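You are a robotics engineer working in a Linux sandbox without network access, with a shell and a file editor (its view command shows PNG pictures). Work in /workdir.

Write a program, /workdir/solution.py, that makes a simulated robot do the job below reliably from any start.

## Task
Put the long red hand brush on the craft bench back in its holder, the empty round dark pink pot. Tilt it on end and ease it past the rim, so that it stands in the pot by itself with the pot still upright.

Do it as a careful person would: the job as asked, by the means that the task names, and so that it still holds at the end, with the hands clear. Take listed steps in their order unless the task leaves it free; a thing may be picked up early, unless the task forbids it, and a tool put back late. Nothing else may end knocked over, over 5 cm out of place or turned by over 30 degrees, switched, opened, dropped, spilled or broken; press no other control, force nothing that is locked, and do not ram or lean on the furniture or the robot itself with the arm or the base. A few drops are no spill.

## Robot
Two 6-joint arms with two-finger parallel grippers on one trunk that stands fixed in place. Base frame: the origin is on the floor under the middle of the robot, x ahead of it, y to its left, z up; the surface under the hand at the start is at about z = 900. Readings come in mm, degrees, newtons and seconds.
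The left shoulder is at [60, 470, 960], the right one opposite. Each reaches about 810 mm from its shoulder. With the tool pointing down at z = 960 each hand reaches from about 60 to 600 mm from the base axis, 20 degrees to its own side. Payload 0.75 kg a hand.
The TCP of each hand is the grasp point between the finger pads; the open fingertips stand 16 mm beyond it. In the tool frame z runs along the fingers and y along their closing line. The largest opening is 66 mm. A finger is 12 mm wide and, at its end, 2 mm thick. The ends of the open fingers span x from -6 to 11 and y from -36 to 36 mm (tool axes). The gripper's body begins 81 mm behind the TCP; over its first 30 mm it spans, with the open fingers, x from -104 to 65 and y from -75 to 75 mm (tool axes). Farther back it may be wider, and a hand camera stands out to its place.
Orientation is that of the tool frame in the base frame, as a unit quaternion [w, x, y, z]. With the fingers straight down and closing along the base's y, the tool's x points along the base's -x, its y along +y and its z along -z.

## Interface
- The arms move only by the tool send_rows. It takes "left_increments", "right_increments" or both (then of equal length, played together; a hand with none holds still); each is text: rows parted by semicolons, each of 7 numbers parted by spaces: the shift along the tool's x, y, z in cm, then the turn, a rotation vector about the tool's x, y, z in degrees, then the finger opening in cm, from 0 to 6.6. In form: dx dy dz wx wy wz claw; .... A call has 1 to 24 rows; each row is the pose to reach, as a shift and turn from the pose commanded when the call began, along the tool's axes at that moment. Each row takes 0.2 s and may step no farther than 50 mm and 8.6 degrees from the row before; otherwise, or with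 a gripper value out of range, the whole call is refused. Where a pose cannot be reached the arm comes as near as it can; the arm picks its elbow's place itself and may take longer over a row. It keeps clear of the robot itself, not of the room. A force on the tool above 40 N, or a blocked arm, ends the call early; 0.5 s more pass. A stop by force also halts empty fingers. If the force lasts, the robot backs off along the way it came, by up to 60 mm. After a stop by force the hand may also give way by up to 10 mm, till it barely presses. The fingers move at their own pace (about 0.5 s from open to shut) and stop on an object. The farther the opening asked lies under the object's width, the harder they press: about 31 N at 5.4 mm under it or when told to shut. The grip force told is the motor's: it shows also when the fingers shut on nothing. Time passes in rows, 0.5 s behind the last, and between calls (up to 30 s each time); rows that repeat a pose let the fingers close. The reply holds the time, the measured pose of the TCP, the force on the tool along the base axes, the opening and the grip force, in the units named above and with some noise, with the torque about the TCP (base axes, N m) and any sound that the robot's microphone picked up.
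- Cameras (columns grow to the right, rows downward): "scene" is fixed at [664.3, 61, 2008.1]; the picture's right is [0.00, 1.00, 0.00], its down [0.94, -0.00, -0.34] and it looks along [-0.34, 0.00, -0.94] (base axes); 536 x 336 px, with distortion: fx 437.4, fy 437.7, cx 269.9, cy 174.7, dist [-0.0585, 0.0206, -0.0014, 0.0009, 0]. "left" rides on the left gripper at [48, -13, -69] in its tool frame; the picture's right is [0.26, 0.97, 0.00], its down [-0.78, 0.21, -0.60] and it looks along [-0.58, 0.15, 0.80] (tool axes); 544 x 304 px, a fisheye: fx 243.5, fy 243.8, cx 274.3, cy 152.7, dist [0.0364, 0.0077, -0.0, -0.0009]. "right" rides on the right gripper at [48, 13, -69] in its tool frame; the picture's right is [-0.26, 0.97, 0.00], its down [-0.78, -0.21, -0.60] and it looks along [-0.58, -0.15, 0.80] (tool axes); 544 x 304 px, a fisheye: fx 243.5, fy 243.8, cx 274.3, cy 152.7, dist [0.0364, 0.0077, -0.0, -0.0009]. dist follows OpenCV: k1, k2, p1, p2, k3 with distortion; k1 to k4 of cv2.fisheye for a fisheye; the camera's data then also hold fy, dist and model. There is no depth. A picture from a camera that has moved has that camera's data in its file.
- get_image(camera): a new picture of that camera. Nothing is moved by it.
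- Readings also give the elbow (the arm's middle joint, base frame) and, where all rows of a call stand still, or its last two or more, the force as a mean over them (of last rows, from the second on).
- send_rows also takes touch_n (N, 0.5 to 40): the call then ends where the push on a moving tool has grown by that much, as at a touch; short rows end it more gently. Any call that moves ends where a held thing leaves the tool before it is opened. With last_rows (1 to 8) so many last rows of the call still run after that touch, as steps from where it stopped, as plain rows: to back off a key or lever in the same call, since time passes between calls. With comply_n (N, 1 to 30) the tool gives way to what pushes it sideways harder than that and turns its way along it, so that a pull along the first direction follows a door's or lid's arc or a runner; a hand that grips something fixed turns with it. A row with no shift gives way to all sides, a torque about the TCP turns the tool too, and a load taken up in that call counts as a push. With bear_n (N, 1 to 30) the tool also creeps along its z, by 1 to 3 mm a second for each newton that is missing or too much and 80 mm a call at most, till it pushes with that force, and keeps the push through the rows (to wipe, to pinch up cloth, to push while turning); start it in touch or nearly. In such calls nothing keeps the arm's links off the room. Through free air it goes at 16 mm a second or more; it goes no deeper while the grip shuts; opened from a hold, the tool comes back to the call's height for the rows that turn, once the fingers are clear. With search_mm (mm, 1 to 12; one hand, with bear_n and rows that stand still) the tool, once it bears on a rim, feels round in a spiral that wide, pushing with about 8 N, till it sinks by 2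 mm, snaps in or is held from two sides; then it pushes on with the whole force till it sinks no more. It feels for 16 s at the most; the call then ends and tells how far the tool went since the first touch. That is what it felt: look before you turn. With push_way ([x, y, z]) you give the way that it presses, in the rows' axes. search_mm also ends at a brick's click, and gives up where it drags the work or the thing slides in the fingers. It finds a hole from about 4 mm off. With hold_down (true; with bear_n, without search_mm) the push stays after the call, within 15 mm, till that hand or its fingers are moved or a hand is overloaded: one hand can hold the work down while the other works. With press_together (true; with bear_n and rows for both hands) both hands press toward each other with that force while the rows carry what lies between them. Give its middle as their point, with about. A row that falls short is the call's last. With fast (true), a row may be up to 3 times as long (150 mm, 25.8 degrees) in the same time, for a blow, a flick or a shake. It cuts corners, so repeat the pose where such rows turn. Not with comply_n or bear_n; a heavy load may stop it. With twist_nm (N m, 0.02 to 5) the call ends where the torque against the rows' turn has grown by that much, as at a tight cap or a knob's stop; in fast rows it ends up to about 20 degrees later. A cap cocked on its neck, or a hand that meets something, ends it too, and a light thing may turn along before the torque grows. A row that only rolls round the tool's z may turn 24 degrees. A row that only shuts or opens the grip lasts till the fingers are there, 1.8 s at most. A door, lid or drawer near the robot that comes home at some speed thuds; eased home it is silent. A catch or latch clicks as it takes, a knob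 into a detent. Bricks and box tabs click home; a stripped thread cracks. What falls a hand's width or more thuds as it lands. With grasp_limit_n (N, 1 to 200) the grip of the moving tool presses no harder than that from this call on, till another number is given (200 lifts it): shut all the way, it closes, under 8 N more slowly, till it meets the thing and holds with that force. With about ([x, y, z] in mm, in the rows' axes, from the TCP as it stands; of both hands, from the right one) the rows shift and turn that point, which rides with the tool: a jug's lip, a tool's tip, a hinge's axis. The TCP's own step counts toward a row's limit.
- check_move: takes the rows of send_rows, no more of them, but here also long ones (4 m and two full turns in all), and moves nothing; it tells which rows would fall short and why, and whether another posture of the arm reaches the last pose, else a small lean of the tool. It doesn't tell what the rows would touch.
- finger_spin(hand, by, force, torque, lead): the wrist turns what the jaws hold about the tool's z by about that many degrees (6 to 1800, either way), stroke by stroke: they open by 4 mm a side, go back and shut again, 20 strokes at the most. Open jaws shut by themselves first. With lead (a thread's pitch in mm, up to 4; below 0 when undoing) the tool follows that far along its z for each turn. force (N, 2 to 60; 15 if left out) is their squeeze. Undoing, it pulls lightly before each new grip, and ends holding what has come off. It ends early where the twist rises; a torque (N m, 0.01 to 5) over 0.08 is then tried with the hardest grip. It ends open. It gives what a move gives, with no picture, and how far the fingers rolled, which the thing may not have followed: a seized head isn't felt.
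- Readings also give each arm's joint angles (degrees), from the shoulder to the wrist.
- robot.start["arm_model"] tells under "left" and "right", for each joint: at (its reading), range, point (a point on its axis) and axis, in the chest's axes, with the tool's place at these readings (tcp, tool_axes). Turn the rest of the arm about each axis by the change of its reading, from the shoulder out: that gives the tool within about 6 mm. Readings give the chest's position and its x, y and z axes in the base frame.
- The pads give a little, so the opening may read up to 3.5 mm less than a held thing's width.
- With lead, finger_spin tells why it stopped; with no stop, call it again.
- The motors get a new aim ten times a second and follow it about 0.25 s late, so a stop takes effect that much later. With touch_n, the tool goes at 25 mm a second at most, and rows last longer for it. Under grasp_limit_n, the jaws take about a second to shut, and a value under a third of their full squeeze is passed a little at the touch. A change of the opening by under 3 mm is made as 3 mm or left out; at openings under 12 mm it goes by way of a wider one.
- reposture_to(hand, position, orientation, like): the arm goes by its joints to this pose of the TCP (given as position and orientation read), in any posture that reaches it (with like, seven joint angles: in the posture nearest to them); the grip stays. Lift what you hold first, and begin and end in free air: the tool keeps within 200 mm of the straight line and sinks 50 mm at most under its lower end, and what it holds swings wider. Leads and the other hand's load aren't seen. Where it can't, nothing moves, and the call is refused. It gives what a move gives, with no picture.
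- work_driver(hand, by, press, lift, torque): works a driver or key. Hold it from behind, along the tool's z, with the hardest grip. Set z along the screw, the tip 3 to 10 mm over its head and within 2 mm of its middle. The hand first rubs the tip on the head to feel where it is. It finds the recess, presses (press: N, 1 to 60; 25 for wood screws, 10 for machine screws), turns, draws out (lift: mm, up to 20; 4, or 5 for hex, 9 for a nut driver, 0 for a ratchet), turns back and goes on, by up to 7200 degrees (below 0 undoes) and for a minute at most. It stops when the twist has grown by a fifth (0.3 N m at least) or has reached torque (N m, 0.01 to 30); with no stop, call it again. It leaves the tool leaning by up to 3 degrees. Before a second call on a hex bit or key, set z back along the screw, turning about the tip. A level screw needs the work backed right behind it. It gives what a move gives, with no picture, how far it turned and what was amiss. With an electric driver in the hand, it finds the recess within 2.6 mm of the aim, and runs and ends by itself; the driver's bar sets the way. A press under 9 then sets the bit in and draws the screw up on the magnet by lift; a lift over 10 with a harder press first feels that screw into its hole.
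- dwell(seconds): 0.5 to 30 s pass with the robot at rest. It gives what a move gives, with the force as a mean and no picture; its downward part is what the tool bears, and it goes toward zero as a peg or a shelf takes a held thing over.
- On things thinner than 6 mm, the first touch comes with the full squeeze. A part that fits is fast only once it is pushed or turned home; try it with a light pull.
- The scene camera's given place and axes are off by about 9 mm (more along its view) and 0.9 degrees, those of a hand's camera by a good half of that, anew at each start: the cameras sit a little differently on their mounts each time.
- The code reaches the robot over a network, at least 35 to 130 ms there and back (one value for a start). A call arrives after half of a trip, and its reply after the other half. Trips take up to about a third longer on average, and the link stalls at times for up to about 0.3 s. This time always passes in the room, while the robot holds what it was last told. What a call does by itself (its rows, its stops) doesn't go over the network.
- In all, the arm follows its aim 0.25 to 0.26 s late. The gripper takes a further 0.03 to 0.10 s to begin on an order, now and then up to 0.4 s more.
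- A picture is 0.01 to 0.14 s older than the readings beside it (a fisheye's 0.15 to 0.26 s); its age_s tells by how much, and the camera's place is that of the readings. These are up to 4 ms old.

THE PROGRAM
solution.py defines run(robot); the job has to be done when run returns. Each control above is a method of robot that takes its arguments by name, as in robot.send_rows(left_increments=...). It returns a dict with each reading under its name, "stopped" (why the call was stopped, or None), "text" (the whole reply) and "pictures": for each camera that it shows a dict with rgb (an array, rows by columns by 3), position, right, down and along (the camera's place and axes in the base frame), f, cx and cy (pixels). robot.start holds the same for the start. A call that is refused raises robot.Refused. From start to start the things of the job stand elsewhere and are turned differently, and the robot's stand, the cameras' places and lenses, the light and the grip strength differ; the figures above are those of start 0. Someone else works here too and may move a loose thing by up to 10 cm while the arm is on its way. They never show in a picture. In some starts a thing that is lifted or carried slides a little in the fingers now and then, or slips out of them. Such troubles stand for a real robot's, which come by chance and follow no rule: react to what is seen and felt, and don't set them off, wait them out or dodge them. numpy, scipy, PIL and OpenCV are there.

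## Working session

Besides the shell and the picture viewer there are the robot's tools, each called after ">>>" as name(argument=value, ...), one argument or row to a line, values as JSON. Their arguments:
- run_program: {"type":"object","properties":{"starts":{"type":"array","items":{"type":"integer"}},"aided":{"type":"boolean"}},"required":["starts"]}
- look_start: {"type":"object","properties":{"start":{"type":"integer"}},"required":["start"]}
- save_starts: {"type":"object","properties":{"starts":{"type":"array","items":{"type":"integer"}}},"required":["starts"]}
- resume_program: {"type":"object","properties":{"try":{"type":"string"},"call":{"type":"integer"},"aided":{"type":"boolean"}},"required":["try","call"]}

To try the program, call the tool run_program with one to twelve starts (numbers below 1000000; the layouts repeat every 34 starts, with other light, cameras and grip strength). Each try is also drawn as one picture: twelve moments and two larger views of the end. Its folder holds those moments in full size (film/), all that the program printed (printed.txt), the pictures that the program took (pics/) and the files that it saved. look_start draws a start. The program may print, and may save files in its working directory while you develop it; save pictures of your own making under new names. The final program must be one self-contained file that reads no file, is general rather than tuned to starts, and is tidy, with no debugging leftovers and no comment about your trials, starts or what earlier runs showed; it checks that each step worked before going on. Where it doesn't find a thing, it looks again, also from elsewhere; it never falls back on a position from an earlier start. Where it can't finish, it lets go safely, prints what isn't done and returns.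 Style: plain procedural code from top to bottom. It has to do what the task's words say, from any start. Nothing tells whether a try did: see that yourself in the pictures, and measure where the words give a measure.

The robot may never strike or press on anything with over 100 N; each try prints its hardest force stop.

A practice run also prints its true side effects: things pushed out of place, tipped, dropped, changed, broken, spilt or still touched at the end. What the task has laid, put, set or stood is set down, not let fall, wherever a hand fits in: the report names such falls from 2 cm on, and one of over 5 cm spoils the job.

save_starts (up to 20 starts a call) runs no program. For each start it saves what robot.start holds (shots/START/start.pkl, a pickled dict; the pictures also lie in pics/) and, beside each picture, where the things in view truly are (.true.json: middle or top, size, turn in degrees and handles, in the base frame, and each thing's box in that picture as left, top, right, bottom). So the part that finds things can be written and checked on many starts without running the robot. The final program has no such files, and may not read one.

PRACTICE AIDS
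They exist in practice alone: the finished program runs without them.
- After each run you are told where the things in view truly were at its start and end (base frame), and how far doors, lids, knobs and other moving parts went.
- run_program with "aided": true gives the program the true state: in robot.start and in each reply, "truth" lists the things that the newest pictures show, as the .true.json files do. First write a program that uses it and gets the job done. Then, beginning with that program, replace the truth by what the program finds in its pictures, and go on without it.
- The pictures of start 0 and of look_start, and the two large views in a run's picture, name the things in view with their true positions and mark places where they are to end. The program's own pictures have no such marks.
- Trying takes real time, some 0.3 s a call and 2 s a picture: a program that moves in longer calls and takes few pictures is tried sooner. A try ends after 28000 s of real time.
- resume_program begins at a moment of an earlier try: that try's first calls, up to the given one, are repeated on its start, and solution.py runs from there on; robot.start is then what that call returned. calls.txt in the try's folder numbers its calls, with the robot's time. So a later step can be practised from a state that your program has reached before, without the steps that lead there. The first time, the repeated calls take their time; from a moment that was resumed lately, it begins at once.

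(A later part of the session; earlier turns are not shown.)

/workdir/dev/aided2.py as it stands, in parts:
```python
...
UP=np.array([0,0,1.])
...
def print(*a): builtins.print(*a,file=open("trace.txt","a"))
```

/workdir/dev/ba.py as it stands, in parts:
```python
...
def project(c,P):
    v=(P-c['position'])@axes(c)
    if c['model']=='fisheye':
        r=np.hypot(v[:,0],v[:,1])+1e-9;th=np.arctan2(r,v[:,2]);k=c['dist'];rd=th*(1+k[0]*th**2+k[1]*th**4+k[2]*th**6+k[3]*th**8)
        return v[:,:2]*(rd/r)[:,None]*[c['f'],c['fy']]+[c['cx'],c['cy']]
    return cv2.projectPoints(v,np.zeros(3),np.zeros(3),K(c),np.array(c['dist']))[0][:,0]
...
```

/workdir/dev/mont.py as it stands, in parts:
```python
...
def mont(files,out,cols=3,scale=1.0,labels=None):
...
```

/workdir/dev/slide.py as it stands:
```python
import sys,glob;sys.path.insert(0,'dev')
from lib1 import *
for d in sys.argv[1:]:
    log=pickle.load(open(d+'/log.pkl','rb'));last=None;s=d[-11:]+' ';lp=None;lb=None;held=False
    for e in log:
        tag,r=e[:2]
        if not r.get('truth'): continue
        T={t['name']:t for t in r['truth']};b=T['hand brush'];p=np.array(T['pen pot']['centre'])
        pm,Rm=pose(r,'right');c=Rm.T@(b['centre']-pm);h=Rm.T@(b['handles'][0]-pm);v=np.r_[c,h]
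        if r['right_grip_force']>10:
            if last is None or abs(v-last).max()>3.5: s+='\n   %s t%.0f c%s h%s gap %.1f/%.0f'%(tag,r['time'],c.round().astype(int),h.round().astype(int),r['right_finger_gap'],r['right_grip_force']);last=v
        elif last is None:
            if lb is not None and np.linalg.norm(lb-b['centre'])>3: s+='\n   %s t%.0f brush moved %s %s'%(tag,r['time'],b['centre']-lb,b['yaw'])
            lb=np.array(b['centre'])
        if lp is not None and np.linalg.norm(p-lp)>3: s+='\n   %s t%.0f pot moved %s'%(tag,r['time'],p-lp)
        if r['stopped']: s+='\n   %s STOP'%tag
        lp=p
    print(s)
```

```bash
cd /workdir; python3 dev/slide.py runs/006_*
```

```text
/006_start1 
   shut t8 c[-2 -4 14] h[ 82  -8 -11] gap 35.1/28
   turn t19 c[-1 -7 12] h[ 83 -10 -15] gap 34.8/28
   turn t23 c[ 5 -6 13] h[ 88 -11 -16] gap 34.8/28
6_start1001 
   shut t8 c[-2  0 15] h[ 81   0 -10] gap 35.6/33
   turn t17 c[ 0  2 19] h[84  0 -5] gap 35.6/33
   turn t21 c[-2  9 20] h[84  8 -2] gap 35.6/33
   turn t23 c[-6 11 19] h[79 11 -2] gap 35.6/33
   turn t25 c[-10  11  17] h[76 11 -4] gap 35.6/33
006_start12 
   shut t9 c[-2 -2 11] h[ 83  -4 -13] gap 35.0/25
   turn t15 c[ 1 -2 15] h[ 85  -4 -12] gap 35.0/25
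   turn t19 c[ 4  5 20] h[88  4 -6] gap 35.0/25
   turn t22 c[ 3 11 21] h[88 11 -6] gap 35.0/24
   turn t24 c[ 1 15 19] h[85 15 -7] gap 35.0/24
006_start14 
   shut t10 c[-2  0 11] h[ 83  -2 -13] gap 33.9/30
   turn t16 c[ 0 -1 15] h[ 84  -4 -10] gap 33.9/30
   turn t18 c[ 1  3 19] h[85 -1 -6] gap 33.9/30
   turn t20 c[ 0  8 21] h[85  5 -3] gap 33.9/30
   turn t22 c[-3 15 21] h[82 12 -3] gap 33.9/30
   watch t29 c[-6 17 19] h[79 15 -4] gap 33.9/30
   in925 t38 c[-3 18 19] h[81 15 -6] gap 33.9/30
6_start2002 
   shut t10 c[-1 -2 12] h[ 84  -1 -11] gap 37.0/29
   lift t12 c[ 1 -1 13] h[ 77   2 -31] gap 35.8/26
   turn t16 c[ 0  1 16] h[ 77   1 -27] gap 35.8/25
   turn t21 c[-6  4 19] h[ 72   4 -25] gap 35.8/25
   turn t23 c[-8  9 17] h[ 69   9 -25] gap 35.8/25
   turn t27 c[-6 12 13] h[ 70  13 -30] gap 35.8/25
   in1030 t33 c[-1  6 15] h[ 74  10 -31] gap 35.8/26
   in925 t41 c[-3 10 15] h[ 73  13 -30] gap 35.7/25
6_start3003 
   shut t8 c[-3 -1 12] h[ 83  -3 -13] gap 33.9/33
   turn t19 c[-4 -4  9] h[ 81  -6 -17] gap 33.9/34
   turn t24 c[ 0 -8 10] h[ 84 -10 -18] gap 33.9/33
   over t29 c[ 1 -6 13] h[ 85 -10 -14] gap 33.9/33
6_start4005 
   shut t9 c[-4 -3 11] h[ 81  -3 -13] gap 33.9/33
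   turn t18 c[-3  1 16] h[82  0 -8] gap 33.7/32
   turn t22 c[-3  7 19] h[82  5 -6] gap 33.7/32
   over t26 c[-7 11 18] h[77  8 -5] gap 33.7/33
   in985 t34 c[-4 10 18] h[81  7 -6] gap 33.7/33
/006_start6 
   shut t10 c[-4  1 12] h[ 82   1 -12] gap 34.7/27
   lift t11 c[-3  1 12] h[ 81   1 -15] gap 34.7/27
   turn t18 c[-6 -1  6] h[ 77   0 -21] gap 34.7/26
   turn t20 c[-6 -6  3] h[ 78  -5 -24] gap 34.7/26
   turn t23 c[ -5 -11   5] h[ 79 -11 -23] gap 34.7/26
   over t26 c[ -1 -13   8] h[ 83 -13 -21] gap 34.7/26
   in945 t37 c[ -4 -12   7] h[ 79 -12 -21] gap 34.7/27
```

View /workdir/dev/m1.png

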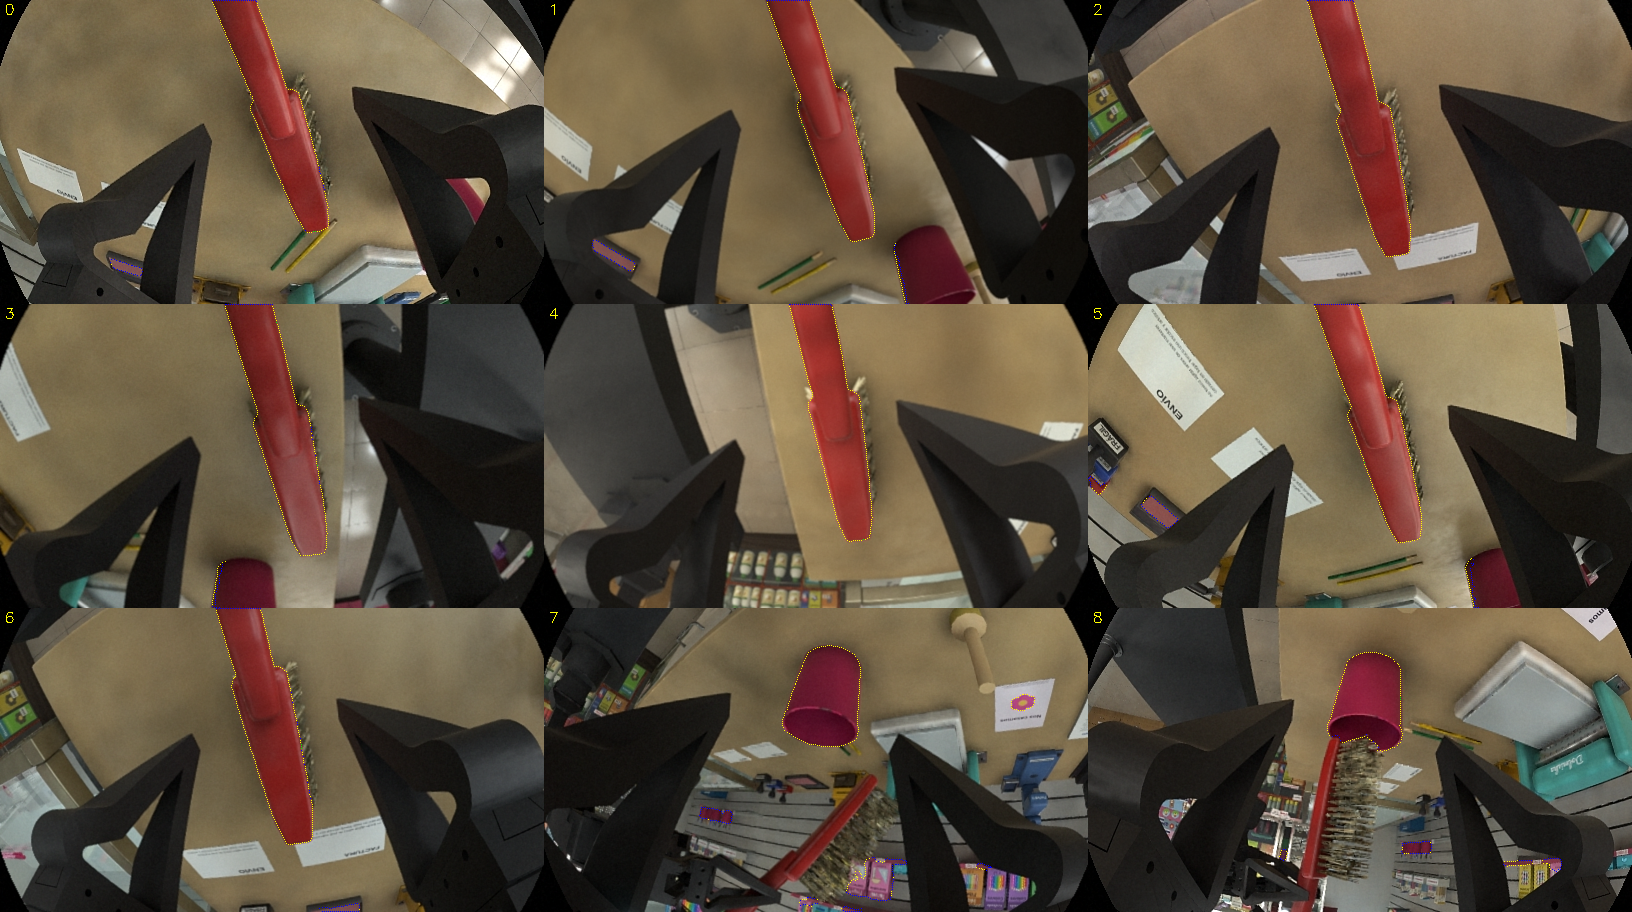

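```bash
cd /workdir; sed -i 's/jacobian = np.c_\[slope/jacobian = -np.c_[slope/' dev/vis.py; sed -i 's/if k%2==0 and (cam/if (cam/' dev/ba2.py; time python3 dev/ba2.py
```

```text
0 80 0.51
1 80 0.327
2 80 0.204
3 80 0.194
4 80 0.193
5 80 0.192
6 80 0.193
7 80 0.193
[50.0, 43.5, 115.4]
0 160 0.382
1 160 0.272
2 160 0.261
3 160 0.253
4 160 0.252
5 160 0.255
6 160 0.252
7 160 0.255
[[-16.8, 17.0, 45.4, 61.0], [80.0, 17.3, 46.0, 61.0], [112.0, 17.1, 46.4, 60.4], [128.0, 14.8, 46.2, 60.7], [142.0, 13.1, 46.3, 60.9]]
[[-142.0, 0.7, 63.9, 69.7], [-135.0, 9.5, 61.3, 71.4], [-122.0, 9.9, 57.3, 73.6], [-60.0, 10.9, 52.8, 70.5], [6.1, 11.0, 48.3, 66.5]]
[4.8, 6.4]
numpy/_core/fromnumeric.py:3860: RuntimeWarning: Mean of empty slice.
  return _methods._mean(a, axis=axis, dtype=dtype,
numpy/_core/_methods.py:144: RuntimeWarning: invalid value encountered in scalar divide
  ret = ret.dtype.type(ret / rcount)

real	1m10.708s
user	1m9.545s
sys	0m0.968s
```

```bash
cd /workdir; python3 - <<'E'
import re
s=open('dev/vis.py').read()
s=re.sub(r'BLOCK = .*','BLOCK = np.array([[-17, 17, 45.5, 61], [80, 17.3, 46, 61], [112, 17, 46, 61], [128, 15, 46, 61], [142, 13, 46, 61.]])',s)
s=re.sub(r'HANDLE = .*','HANDLE = np.array([[-142, 1, 64, 70], [-135, 9.5, 61.3, 71.4], [-122, 10, 57.3, 73.6], [-60, 11, 52.8, 70.5], [6, 11, 48.3, 66.5]])',s)
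s=re.sub(r'ROUND = .*','ROUND = np.array([4.8, 6.4])',s)
s=re.sub(r'POT = .*','POT = np.array([48., 42., 110.])',s)
open('dev/vis.py','w').write(s)
E
cat > dev/ba3.py <<'E'
from ba2 import *
DP=[]
for k,(d,tag,cam,p,B,P) in enumerate(load(['runs/005_*','runs/006_*'])):
    if cam=='left' and tag in('turned','over') and 'start5' not in d:
        v=make_view(p);DP.append(dict(v=v,p=p,o=outline(v,blobs(v,.04,1)),pose=P,P=P,doubt=spread(P[0],8,3,v['eye'])))
adjust(DP,pot_distance,[POT],[(0,0),(0,1)],2)
dd=[np.linalg.norm(v['pose'][0]-v['v']['eye'])-np.linalg.norm(v['P'][0]-v['v']['eye']) for v in DP];print(np.mean(dd),np.std(dd))
Z=[];E=[]
for v in DP:
    o,A=v['pose'];d,fr=v['o'];P,t=graze(pot_distance,(v['v']['eye']-o)@A,d@A);m=fr&(abs(v['e'])<2);Z+=list(P[m,2]);E+=list(v['e'][m])
Z=np.array(Z);E=np.array(E);print([(z,round(float(np.median(E[(Z>=z)&(Z<z+8)])),2)) for z in range(-4,112,8)])
ims=[]
for v in DP[0:24:4]:
    c=project(v['v'],(v['pose'][0]+60*UP)[None])[0];ims.append(cv2.getRectSubPix(np.ascontiguousarray(v['p']['rgb'][:,:,::-1]),(130,130),tuple(c)))
mont(ims[:3],'dev/m1.png',3,3.5)
E
python3 dev/ba3.py
```

```text
0 76 0.217
1 76 0.197
2 76 0.194
3 76 0.194
4 76 0.194
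5 76 0.193
6 76 0.193
7 76 0.193
[47.5, 41.4, 110.0]
-12.449217434789398 4.794964580922363
[(-4, -0.01), (4, -0.04), (12, 0.04), (20, 0.1), (28, 0.16), (36, 0.15), (44, 0.1), (52, 0.01), (60, -0.05), (68, -0.07), (76, -0.16), (84, -0.23), (92, -0.12), (100, 0.37), (108, 0.02)]
```

View /workdir/dev/m1.png

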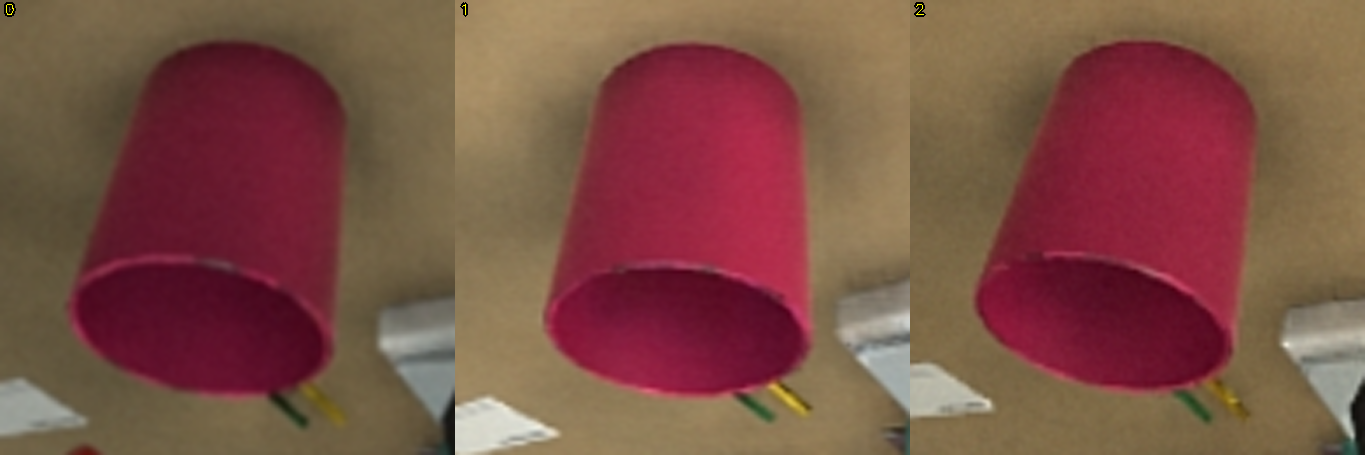

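```bash
cd /workdir; python3 - <<'E'
import re
s=open('dev/vis.py').read()
s=re.sub(r'POT = .*','POT = np.array([48.5, 43., 110., 50., 3.])',s)
s=s.replace("    return corner(wall, np.maximum(-z, z - POT[2]), 1.5)","    lip = np.hypot(np.maximum(np.hypot(points[..., 0], points[..., 1]) - POT[3] + 2, 0), z - POT[2] + 2) - 2\n    return np.minimum(lip, corner(wall, np.maximum(-z, z - POT[2]), POT[4]))")
open('dev/vis.py','w').write(s)
s=open('dev/ba2.py').read()
s=s.replace("v['pose'],v['doubt'],25 if it==0 else 1.5)","v.setdefault('P',v['pose']),v['doubt'],25)").replace("b+=Js.T@(w*e)-Hsp@np.linalg.solve(Hpp,Jp.T@(w*e))","b+=Js.T@(w*e)").replace("w=fr/(1+e**2)**2","w=np.where(fr|(e>0),1,.2)/(1+e**2)**2")
open('dev/ba2.py','w').write(s)
s=open('dev/ba3.py').read()
s=s.replace("[(0,0),(0,1)],2","[(0,0),(0,1),(0,2),(0,3),(0,4)],2")
s+="""
el=[np.degrees(v['pose'][1][:,2]@(lambda u:u/np.linalg.norm(u))((v['v']['eye']-v['pose'][0])*[1,1,0])) for v in DP];print('tilt toward cam',np.mean(el),np.std(el))
"""
open('dev/ba3.py','w').write(s)
E
python3 dev/ba3.py
```

```text
0 76 0.322
1 76 0.195
2 76 0.176
3 76 0.17
4 76 0.231
5 76 0.186
6 76 0.183
7 76 0.175
[48.8, 43.2, 112.4, 49.6, -0.7]
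-0.40773586028257186 4.8653429850730285
[(-4, -0.02), (4, -0.09), (12, -0.03), (20, 0.06), (28, 0.11), (36, 0.13), (44, 0.11), (52, 0.04), (60, -0.01), (68, -0.0), (76, -0.06), (84, -0.1), (92, -0.11), (100, 0.36), (108, -0.0)]
tilt toward cam -0.5130746256949695 1.6427988762305479
```

```bash
cd /workdir; cat > dev/ev1.py <<'E'
from ba2 import *
import time
def pd_lip(points):
    r,z=np.hypot(points[...,0],points[...,1]),points[...,2]
    lip=np.hypot(np.maximum(r-47.6,0),z-108)-2
    return np.minimum(lip,corner(r-43.3-.05*z,np.maximum(-2.5-z,z-110),0.5))
def pd_cone(points):
    r,z=np.hypot(points[...,0],points[...,1]),points[...,2]
    return corner(r-43.3-.053*z,np.maximum(-2.5-z,z-110),0.5)
TIP=np.array([142,0,32.])
data=[x for x in load(['runs/005_*','runs/006_*']) if x[2]=='left' and x[1] in('turned','over','in','end') and 'start5' not in x[0]]
for pd in (pd_lip,pd_cone):
  out={};two={}
  for d,tag,cam,p,B,P in data:
    v=make_view(p);(o,A),ms,c,_=fit(pd,[(v,outline(v,blobs(v,.04,1)))],P,spread(P[0],10,3,v['eye']))
    A=turn(np.cross(UP,A[:,2]));v['eye']=P[0]+A.T@(v['eye']-o);v['axes']=A.T@v['axes']
    s=(v,outline(v,blobs(v,-1,.08)));g=B[0]+B[1]@[0,0,52]
    rng=np.random.default_rng(len(out.get(tag,[])));W=turn(np.radians(rng.normal(0,3,3)));G=(g+W@(B[0]-g)+rng.normal(0,8,3),W@B[1])
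    (o,A),ms,c,_=fit(brush_distance,[s],G,spread(G[0],10,4,g))
    u=(P[0]-v['eye'])*[1,1,0];u/=np.linalg.norm(u);F=np.array([np.cross(UP,u),u,UP])
    er=lambda o,A:np.r_[F@(o+A@TIP-B[0]-B[1]@TIP),np.degrees(F@(A[:,0]-B[1][:,0]))[:2]]
    z=(B[0]+B[1]@TIP)[2]
    out.setdefault(tag if tag!='in' else 'in%d'%(z//50*50),[]).append(np.r_[er(o,A),(abs(ms[0])<1.2).sum()])
    if tag=='over':
        two.setdefault(d,[]).append(s)
        if len(two[d])==2:
            (o,A),ms,c,_=fit(brush_distance,two[d],G,spread(G[0],10,4,g));out.setdefault('two',[]).append(np.r_[er(o,A),0])
  np.set_printoptions(suppress=True,linewidth=200)
  for k,e in out.items():
    e=np.array(e);print(pd.__name__,k,len(e),'med',np.median(e,0).round(1),'std',e.std(0).round(1),'max',abs(e).max(0).round(1))
E
time python3 dev/ev1.py
```

```text
pd_lip turned 19 med [ 2.1 -4.9  1.2 -0.2  1.1 64. ] std [46.8 29.4 17.1  7.9  5.  47.7] max [145.3  99.6  55.8  28.7  11.8 145. ]
pd_lip over 57 med [  0.5   3.4   2.9   0.    4.8 145. ] std [11.  49.1  9.1  2.7  8.  36.7] max [ 51.6 194.4  28.   13.9  23.6 181. ]
pd_lip two 19 med [ 2.   4.6  0.7  0.4 -0.1  0. ] std [2.7 5.7 7.  0.9 1.6 0. ] max [ 8.2 14.3 22.4  2.4  5.3  0. ]
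pd_lip in1000 23 med [ -0.1   4.7   1.9  -0.4   4.7 162. ] std [12.1 37.4  6.1  3.2  6.5 39.7] max [ 44.8 114.   20.5  11.3  14.9 189. ]
pd_lip in950 26 med [ -0.5   6.3   3.5  -0.8   5.7 169. ] std [13.7 32.2  6.6  4.2  6.4 43.5] max [ 52.2 110.1  28.6  14.8  16.6 186. ]
pd_lip in900 27 med [ -2.7  17.5   1.1  -0.8   6.1 127. ] std [20.7 38.1  5.7  5.7  6.7 42.5] max [ 51.5  80.4  15.3  14.5  11.9 170. ]
pd_lip end 19 med [ -1.1   4.7   0.1  -0.8   4.7 129. ] std [15.2 34.7 14.6  5.1  6.8 43.8] max [ 46.2  90.4  47.4  14.6  24.2 155. ]
pd_cone turned 19 med [ 1.6 -4.9  1.4 -0.2  1.2 64. ] std [46.5 29.1 17.8  7.9  5.  47.7] max [145.3  99.8  59.6  28.7  11.9 145. ]
pd_cone over 57 med [  0.5   2.4   3.4   0.1   4.7 144. ] std [11.  56.6 12.8  3.   9.6 39.3] max [ 45.1 201.2  52.9  15.1  35.9 179. ]
pd_cone two 19 med [ 2.   4.4  0.9  0.4 -0.1  0. ] std [2.7 5.5 7.4 0.9 1.6 0. ] max [ 8.1 13.7 22.   2.4  5.5  0. ]
pd_cone in1000 23 med [ -0.1   3.1   2.1  -0.4   4.7 162. ] std [11.9 38.1  6.1  3.2  6.8 40.1] max [ 44.5 113.7  18.6  11.5  15.8 189. ]
pd_cone in950 26 med [ -0.7   6.9   3.9  -0.9   6.1 168.5] std [13.  35.3  6.6  3.8  7.1 37.7] max [ 52.2 127.7  29.4  14.3  19.9 186. ]
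pd_cone in900 27 med [ -1.9  12.5   1.5  -0.7   6.4 126. ] std [19.2 34.5  5.3  5.3  6.3 40.2] max [ 52.9  83.9  15.7  14.9  11.7 171. ]
pd_cone end 19 med [ -2.3   8.1   0.5  -0.9   3.8 128. ] std [11.3 49.  16.8  2.9  4.8 39. ] max [ 35.8 195.2  74.9  10.    9.8 156. ]
real	0m26.224s
user	0m25.537s
sys	0m0.776s
```

```bash
cd /workdir; ls; ls dev; echo ------; cat dev/vis.py; echo ------; cat dev/lib1.py
```

```text
dev
pics
runs
shots
solution.py
start0
aided1.py
aided2.py
ba.py
ba2.py
ba3.py
col.py
ev1.py
lib0.py
lib1.py
m1.png
mont.py
slide.py
vis.py
------
import cv2
import numpy as np
from scipy.ndimage import map_coordinates
from scipy.spatial.transform import Rotation

UP = np.array([0.0, 0.0, 1.0])
BENCH = 900.0
BLOCK = np.array([[-17, 17, 45.5, 61], [80, 17.3, 46, 61], [112, 17, 46, 61], [128, 15, 46, 61], [142, 13, 46, 61.]])
HANDLE = np.array([[-142, 1, 64, 70], [-135, 9.5, 61.3, 71.4], [-122, 10, 57.3, 73.6], [-60, 11, 52.8, 70.5], [6, 11, 48.3, 66.5]])
POT = np.array([48.5, 43., 110., 50., 3.])
ROUND = np.array([4.8, 6.4])

def turn(vector):
    return Rotation.from_rotvec(vector).as_matrix()

def turn_vector(matrix):
    return Rotation.from_matrix(matrix).as_rotvec()

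def euler(order, angles):
    return Rotation.from_euler(order, angles, degrees=True).as_matrix()

def corner(a, b, radius):
    a, b = a + radius, b + radius
    return np.hypot(np.maximum(a, 0), np.maximum(b, 0)) + np.minimum(np.maximum(a, b), 0) - radius

def brush_distance(points):
    x, y, z = points[..., 0], np.abs(points[..., 1]), points[..., 2]
    parts = []
    for part, radius in zip((BLOCK, HANDLE), ROUND):
        half, low, high = (np.interp(x, part[:, 0], part[:, k]) for k in (1, 2, 3))
        across = corner(y - half, np.maximum(low - z, z - high), radius)
        parts.append(corner(across, np.maximum(part[0, 0] - x, x - part[-1, 0]), 1.5))
    return np.minimum(*parts)

def pot_distance(points):
    z = points[..., 2]
    wall = np.hypot(points[..., 0], points[..., 1]) - np.interp(z, [0, POT[2]], [POT[1], POT[0]])
    lip = np.hypot(np.maximum(np.hypot(points[..., 0], points[..., 1]) - POT[3] + 2, 0), z - POT[2] + 2) - 2
    return np.minimum(lip, corner(wall, np.maximum(-z, z - POT[2]), POT[4]))

def lens(picture):
    angle = np.linspace(0, 1.5 if picture["model"] == "fisheye" else 1.05, 1500)
    k = picture["dist"]
    if picture["model"] == "fisheye":
        radius = angle * (1 + k[0] * angle**2 + k[1] * angle**4 + k[2] * angle**6 + k[3] * angle**8)
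    else:
        r = np.tan(angle)
        radius = r * (1 + k[0] * r**2 + k[1] * r**4 + k[4] * r**6)
    return angle, np.maximum.accumulate(radius)

def make_view(picture):
    red, green, blue = cv2.split(cv2.GaussianBlur(picture["rgb"].astype(np.float32), (0, 0), 0.7))
    redness = red - green - 0.65 * (green - blue)
    hue = cv2.GaussianBlur(blue - green, (0, 0), 1.0) / (np.abs(cv2.GaussianBlur(red - green, (0, 0), 1.0)) + 1)
    axes = np.column_stack([picture["right"], picture["down"], picture["along"]])
    return {"eye": np.array(picture["position"], float), "axes": Rotation.from_matrix(axes).as_matrix(),
            "focal": np.array([picture["f"], picture["fy"]]), "middle": np.array([picture["cx"], picture["cy"]]),
            "lens": lens(picture), "redness": redness, "hue": hue, "share": redness / (red + 20),
            "black": ((red < 95) & (red - blue < 0.25 * red + 3)).astype(np.float32)}

def rays(view, pixels):
    flat = (pixels - view["middle"]) / view["focal"]
    radius = np.linalg.norm(flat, axis=1) + 1e-9
    angle = np.interp(radius, view["lens"][1], view["lens"][0])
    return np.c_[flat * (np.sin(angle) / radius)[:, None], np.cos(angle)] @ view["axes"].T

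def project(view, points):
    local = (points - view["eye"]) @ view["axes"]
    radius = np.hypot(local[:, 0], local[:, 1]) + 1e-9
    scale = np.interp(np.arctan2(radius, local[:, 2]), *view["lens"]) / radius
    return local[:, :2] * scale[:, None] * view["focal"] + view["middle"]

def sample(image, pixels, outside=0.0):
    return map_coordinates(image, [pixels[..., 1], pixels[..., 0]], order=1, cval=outside)

def blobs(view, low, high):
    mask = (view["share"] > 0.25) & (view["hue"] > low) & (view["hue"] < high)
    mask = cv2.morphologyEx(mask.astype(np.uint8), cv2.MORPH_OPEN, np.ones((3, 3), np.uint8))
    return [c[:, 0] for c in cv2.findContours(mask, cv2.RETR_EXTERNAL, cv2.CHAIN_APPROX_NONE)[0] if len(c) > 25]

def outline(view, contours):
    if not contours:
        return np.zeros((0, 3)), np.zeros(0, bool)
    pixels = np.vstack(contours)[::2].astype(float)
    along = np.vstack([np.roll(c, -3, 0) - np.roll(c, 3, 0) for c in contours])[::2]
    normal = np.c_[-along[:, 1], along[:, 0]] / (np.linalg.norm(along, axis=1)[:, None] + 1e-9)
    across = pixels[:, None] + np.arange(-3.5, 4.01, 0.5)[:, None] * normal[:, None]
    profile = sample(view["redness"], across)
    inner, outer = profile[:, :5].max(1), profile[:, -2:].mean(1)
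    covered = np.clip((profile[:, 3:] - outer[:, None]) / np.maximum(inner - outer, 1)[:, None], 0, 1)
    pixels += normal * (0.5 * covered.sum(1) - 2.25)[:, None]
    beyond = across[:, -1]
    free = (inner - outer > 15) & (sample(view["share"], beyond) < 0.2) & (sample(view["black"], beyond, 1.0) < 0.5)
    return rays(view, pixels), free

def graze(distance, eye, directions):
    rows = np.arange(len(directions))
    depth = directions @ (55 * UP - eye)
    for offsets in (np.linspace(-150, 150, 39), np.linspace(-7, 7, 15)):
        depths = np.maximum(depth[:, None] + offsets, 25)
        depth = depths[rows, distance(eye + depths[..., None] * directions[:, None]).argmin(1)]
    return eye + depth[:, None] * directions, depth

def spread(origin, shift, degrees, about=None):
    lever = np.zeros(3) if about is None else origin - about
    turns = np.vstack([np.cross(np.eye(3), lever).T, np.eye(3)]) * np.radians(degrees)
    return turns @ turns.T + np.diag(np.r_[np.square(shift) * np.ones(3), 0, 0, 0])

def fit(distance, sights, guess, doubt, widest=25.0):
    change, weight_of_guess = np.zeros(6), np.linalg.inv(doubt)
    for width in np.r_[np.geomspace(widest, 1.0, 14), np.ones(5)]:
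        origin, axes = guess[0] + change[:3], turn(change[3:]) @ guess[1]
        normal_matrix, pull, misses = weight_of_guess.copy(), weight_of_guess @ change, []
        for view, (directions, free) in sights:
            points, depth = graze(distance, (view["eye"] - origin) @ axes, directions @ axes)
            slope = np.stack([distance(points + d) - distance(points - d) for d in np.eye(3) / 2], 1) @ axes.T
            slope -= directions * (slope * directions).sum(1)[:, None]
            scale = view["focal"][0] / depth
            miss = distance(points) * scale
            jacobian = -np.c_[slope, np.cross(points @ axes.T, slope)] * scale[:, None]
            weight = np.where(free | (miss > 0), 1, 0.2) / (1 + (miss / width) ** 2) ** 2 / width * WGT
            normal_matrix += jacobian.T @ (jacobian * weight[:, None])
            pull += jacobian.T @ (weight * miss)
            misses.append(miss)
        change -= np.linalg.solve(normal_matrix, pull)
    return (origin, axes), misses, change @ weight_of_guess @ change, np.linalg.inv(normal_matrix)
WGT=1.0
------
import numpy as np, pickle
from scipy.spatial.transform import Rotation as Rot
UP=np.array([0,0,1.])
SH={'left':np.array([60,470,960.]),'right':np.array([60,-470,960.])}
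RG=np.array([[-175,175],[-104,70],[2,178],[-175,175],[-105,126],[-175,175.]])
L1,L2,L3,OFF=np.hypot(300,60),300.,200.,np.degrees(np.arctan2(60,300))
def rv(v): return Rot.from_rotvec(v).as_matrix()
def tovec(R): return Rot.from_matrix(R).as_rotvec()
def pose(r,h):
    w,x,y,z=r[h+'_orientation']; return np.array(r[h+'_position'],float),Rot.from_quat([x,y,z,w]).as_matrix()
def quat(R):
    x,y,z,w=Rot.from_matrix(R).as_quat(); return [float(w),float(x),float(y),float(z)]
def eul(s,a): return Rot.from_euler(s,a,degrees=True).as_matrix()
def fk(h,q):
    s=1 if h=='right' else -1
    F=eul('ZY',[s*q[0],q[1]+q[2]]);R=F@eul('ZYZ',[s*q[3],q[4],s*q[5]])
    return SH[h]+eul('ZY',[s*q[0],q[1]+OFF])[:,2]*L1+F[:,2]*L2+R[:,2]*L3,R
def ik(h,p,R,flip=False):
    s=1 if h=='right' else -1
    w=p-L3*R[:,2]-SH[h];d=np.linalg.norm(w)
    if d>L1+L2-.5: return None
    q1=np.degrees(np.arctan2(w[1],w[0]))
    q2=np.degrees(np.arccos(w[2]/d)-np.arccos((L1**2+d*d-L2**2)/(2*L1*d)))-OFF
    q3=np.degrees(np.arccos((d*d-L1**2-L2**2)/(2*L1*L2)))+OFF
    a,b,c=Rot.from_matrix(eul('ZY',[q1,q2+q3]).T@R).as_euler('ZYZ',degrees=True)
    if flip: a,b,c=a%360-180,-b,c%360-180
    return np.array([s*q1,q2,q3,s*a,b,s*c])
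def joints(r,h): return np.delete(r[h+'_joint angles'],2)
def hd(a): return np.array([np.cos(np.radians(a)),np.sin(np.radians(a)),0])
def toolR(head,pitch): return eul('ZY',[head,180+pitch])
def line(p0,R0,p,R,step=20,astep=5):
    w=tovec(R0.T@R);n=int(max(1,np.ceil(max(np.linalg.norm(p-p0)/step,np.degrees(np.linalg.norm(w))/astep))))
    return [(p0+(p-p0)*k/n,R0@rv(w*k/n)) for k in range(1,n+1)]
```

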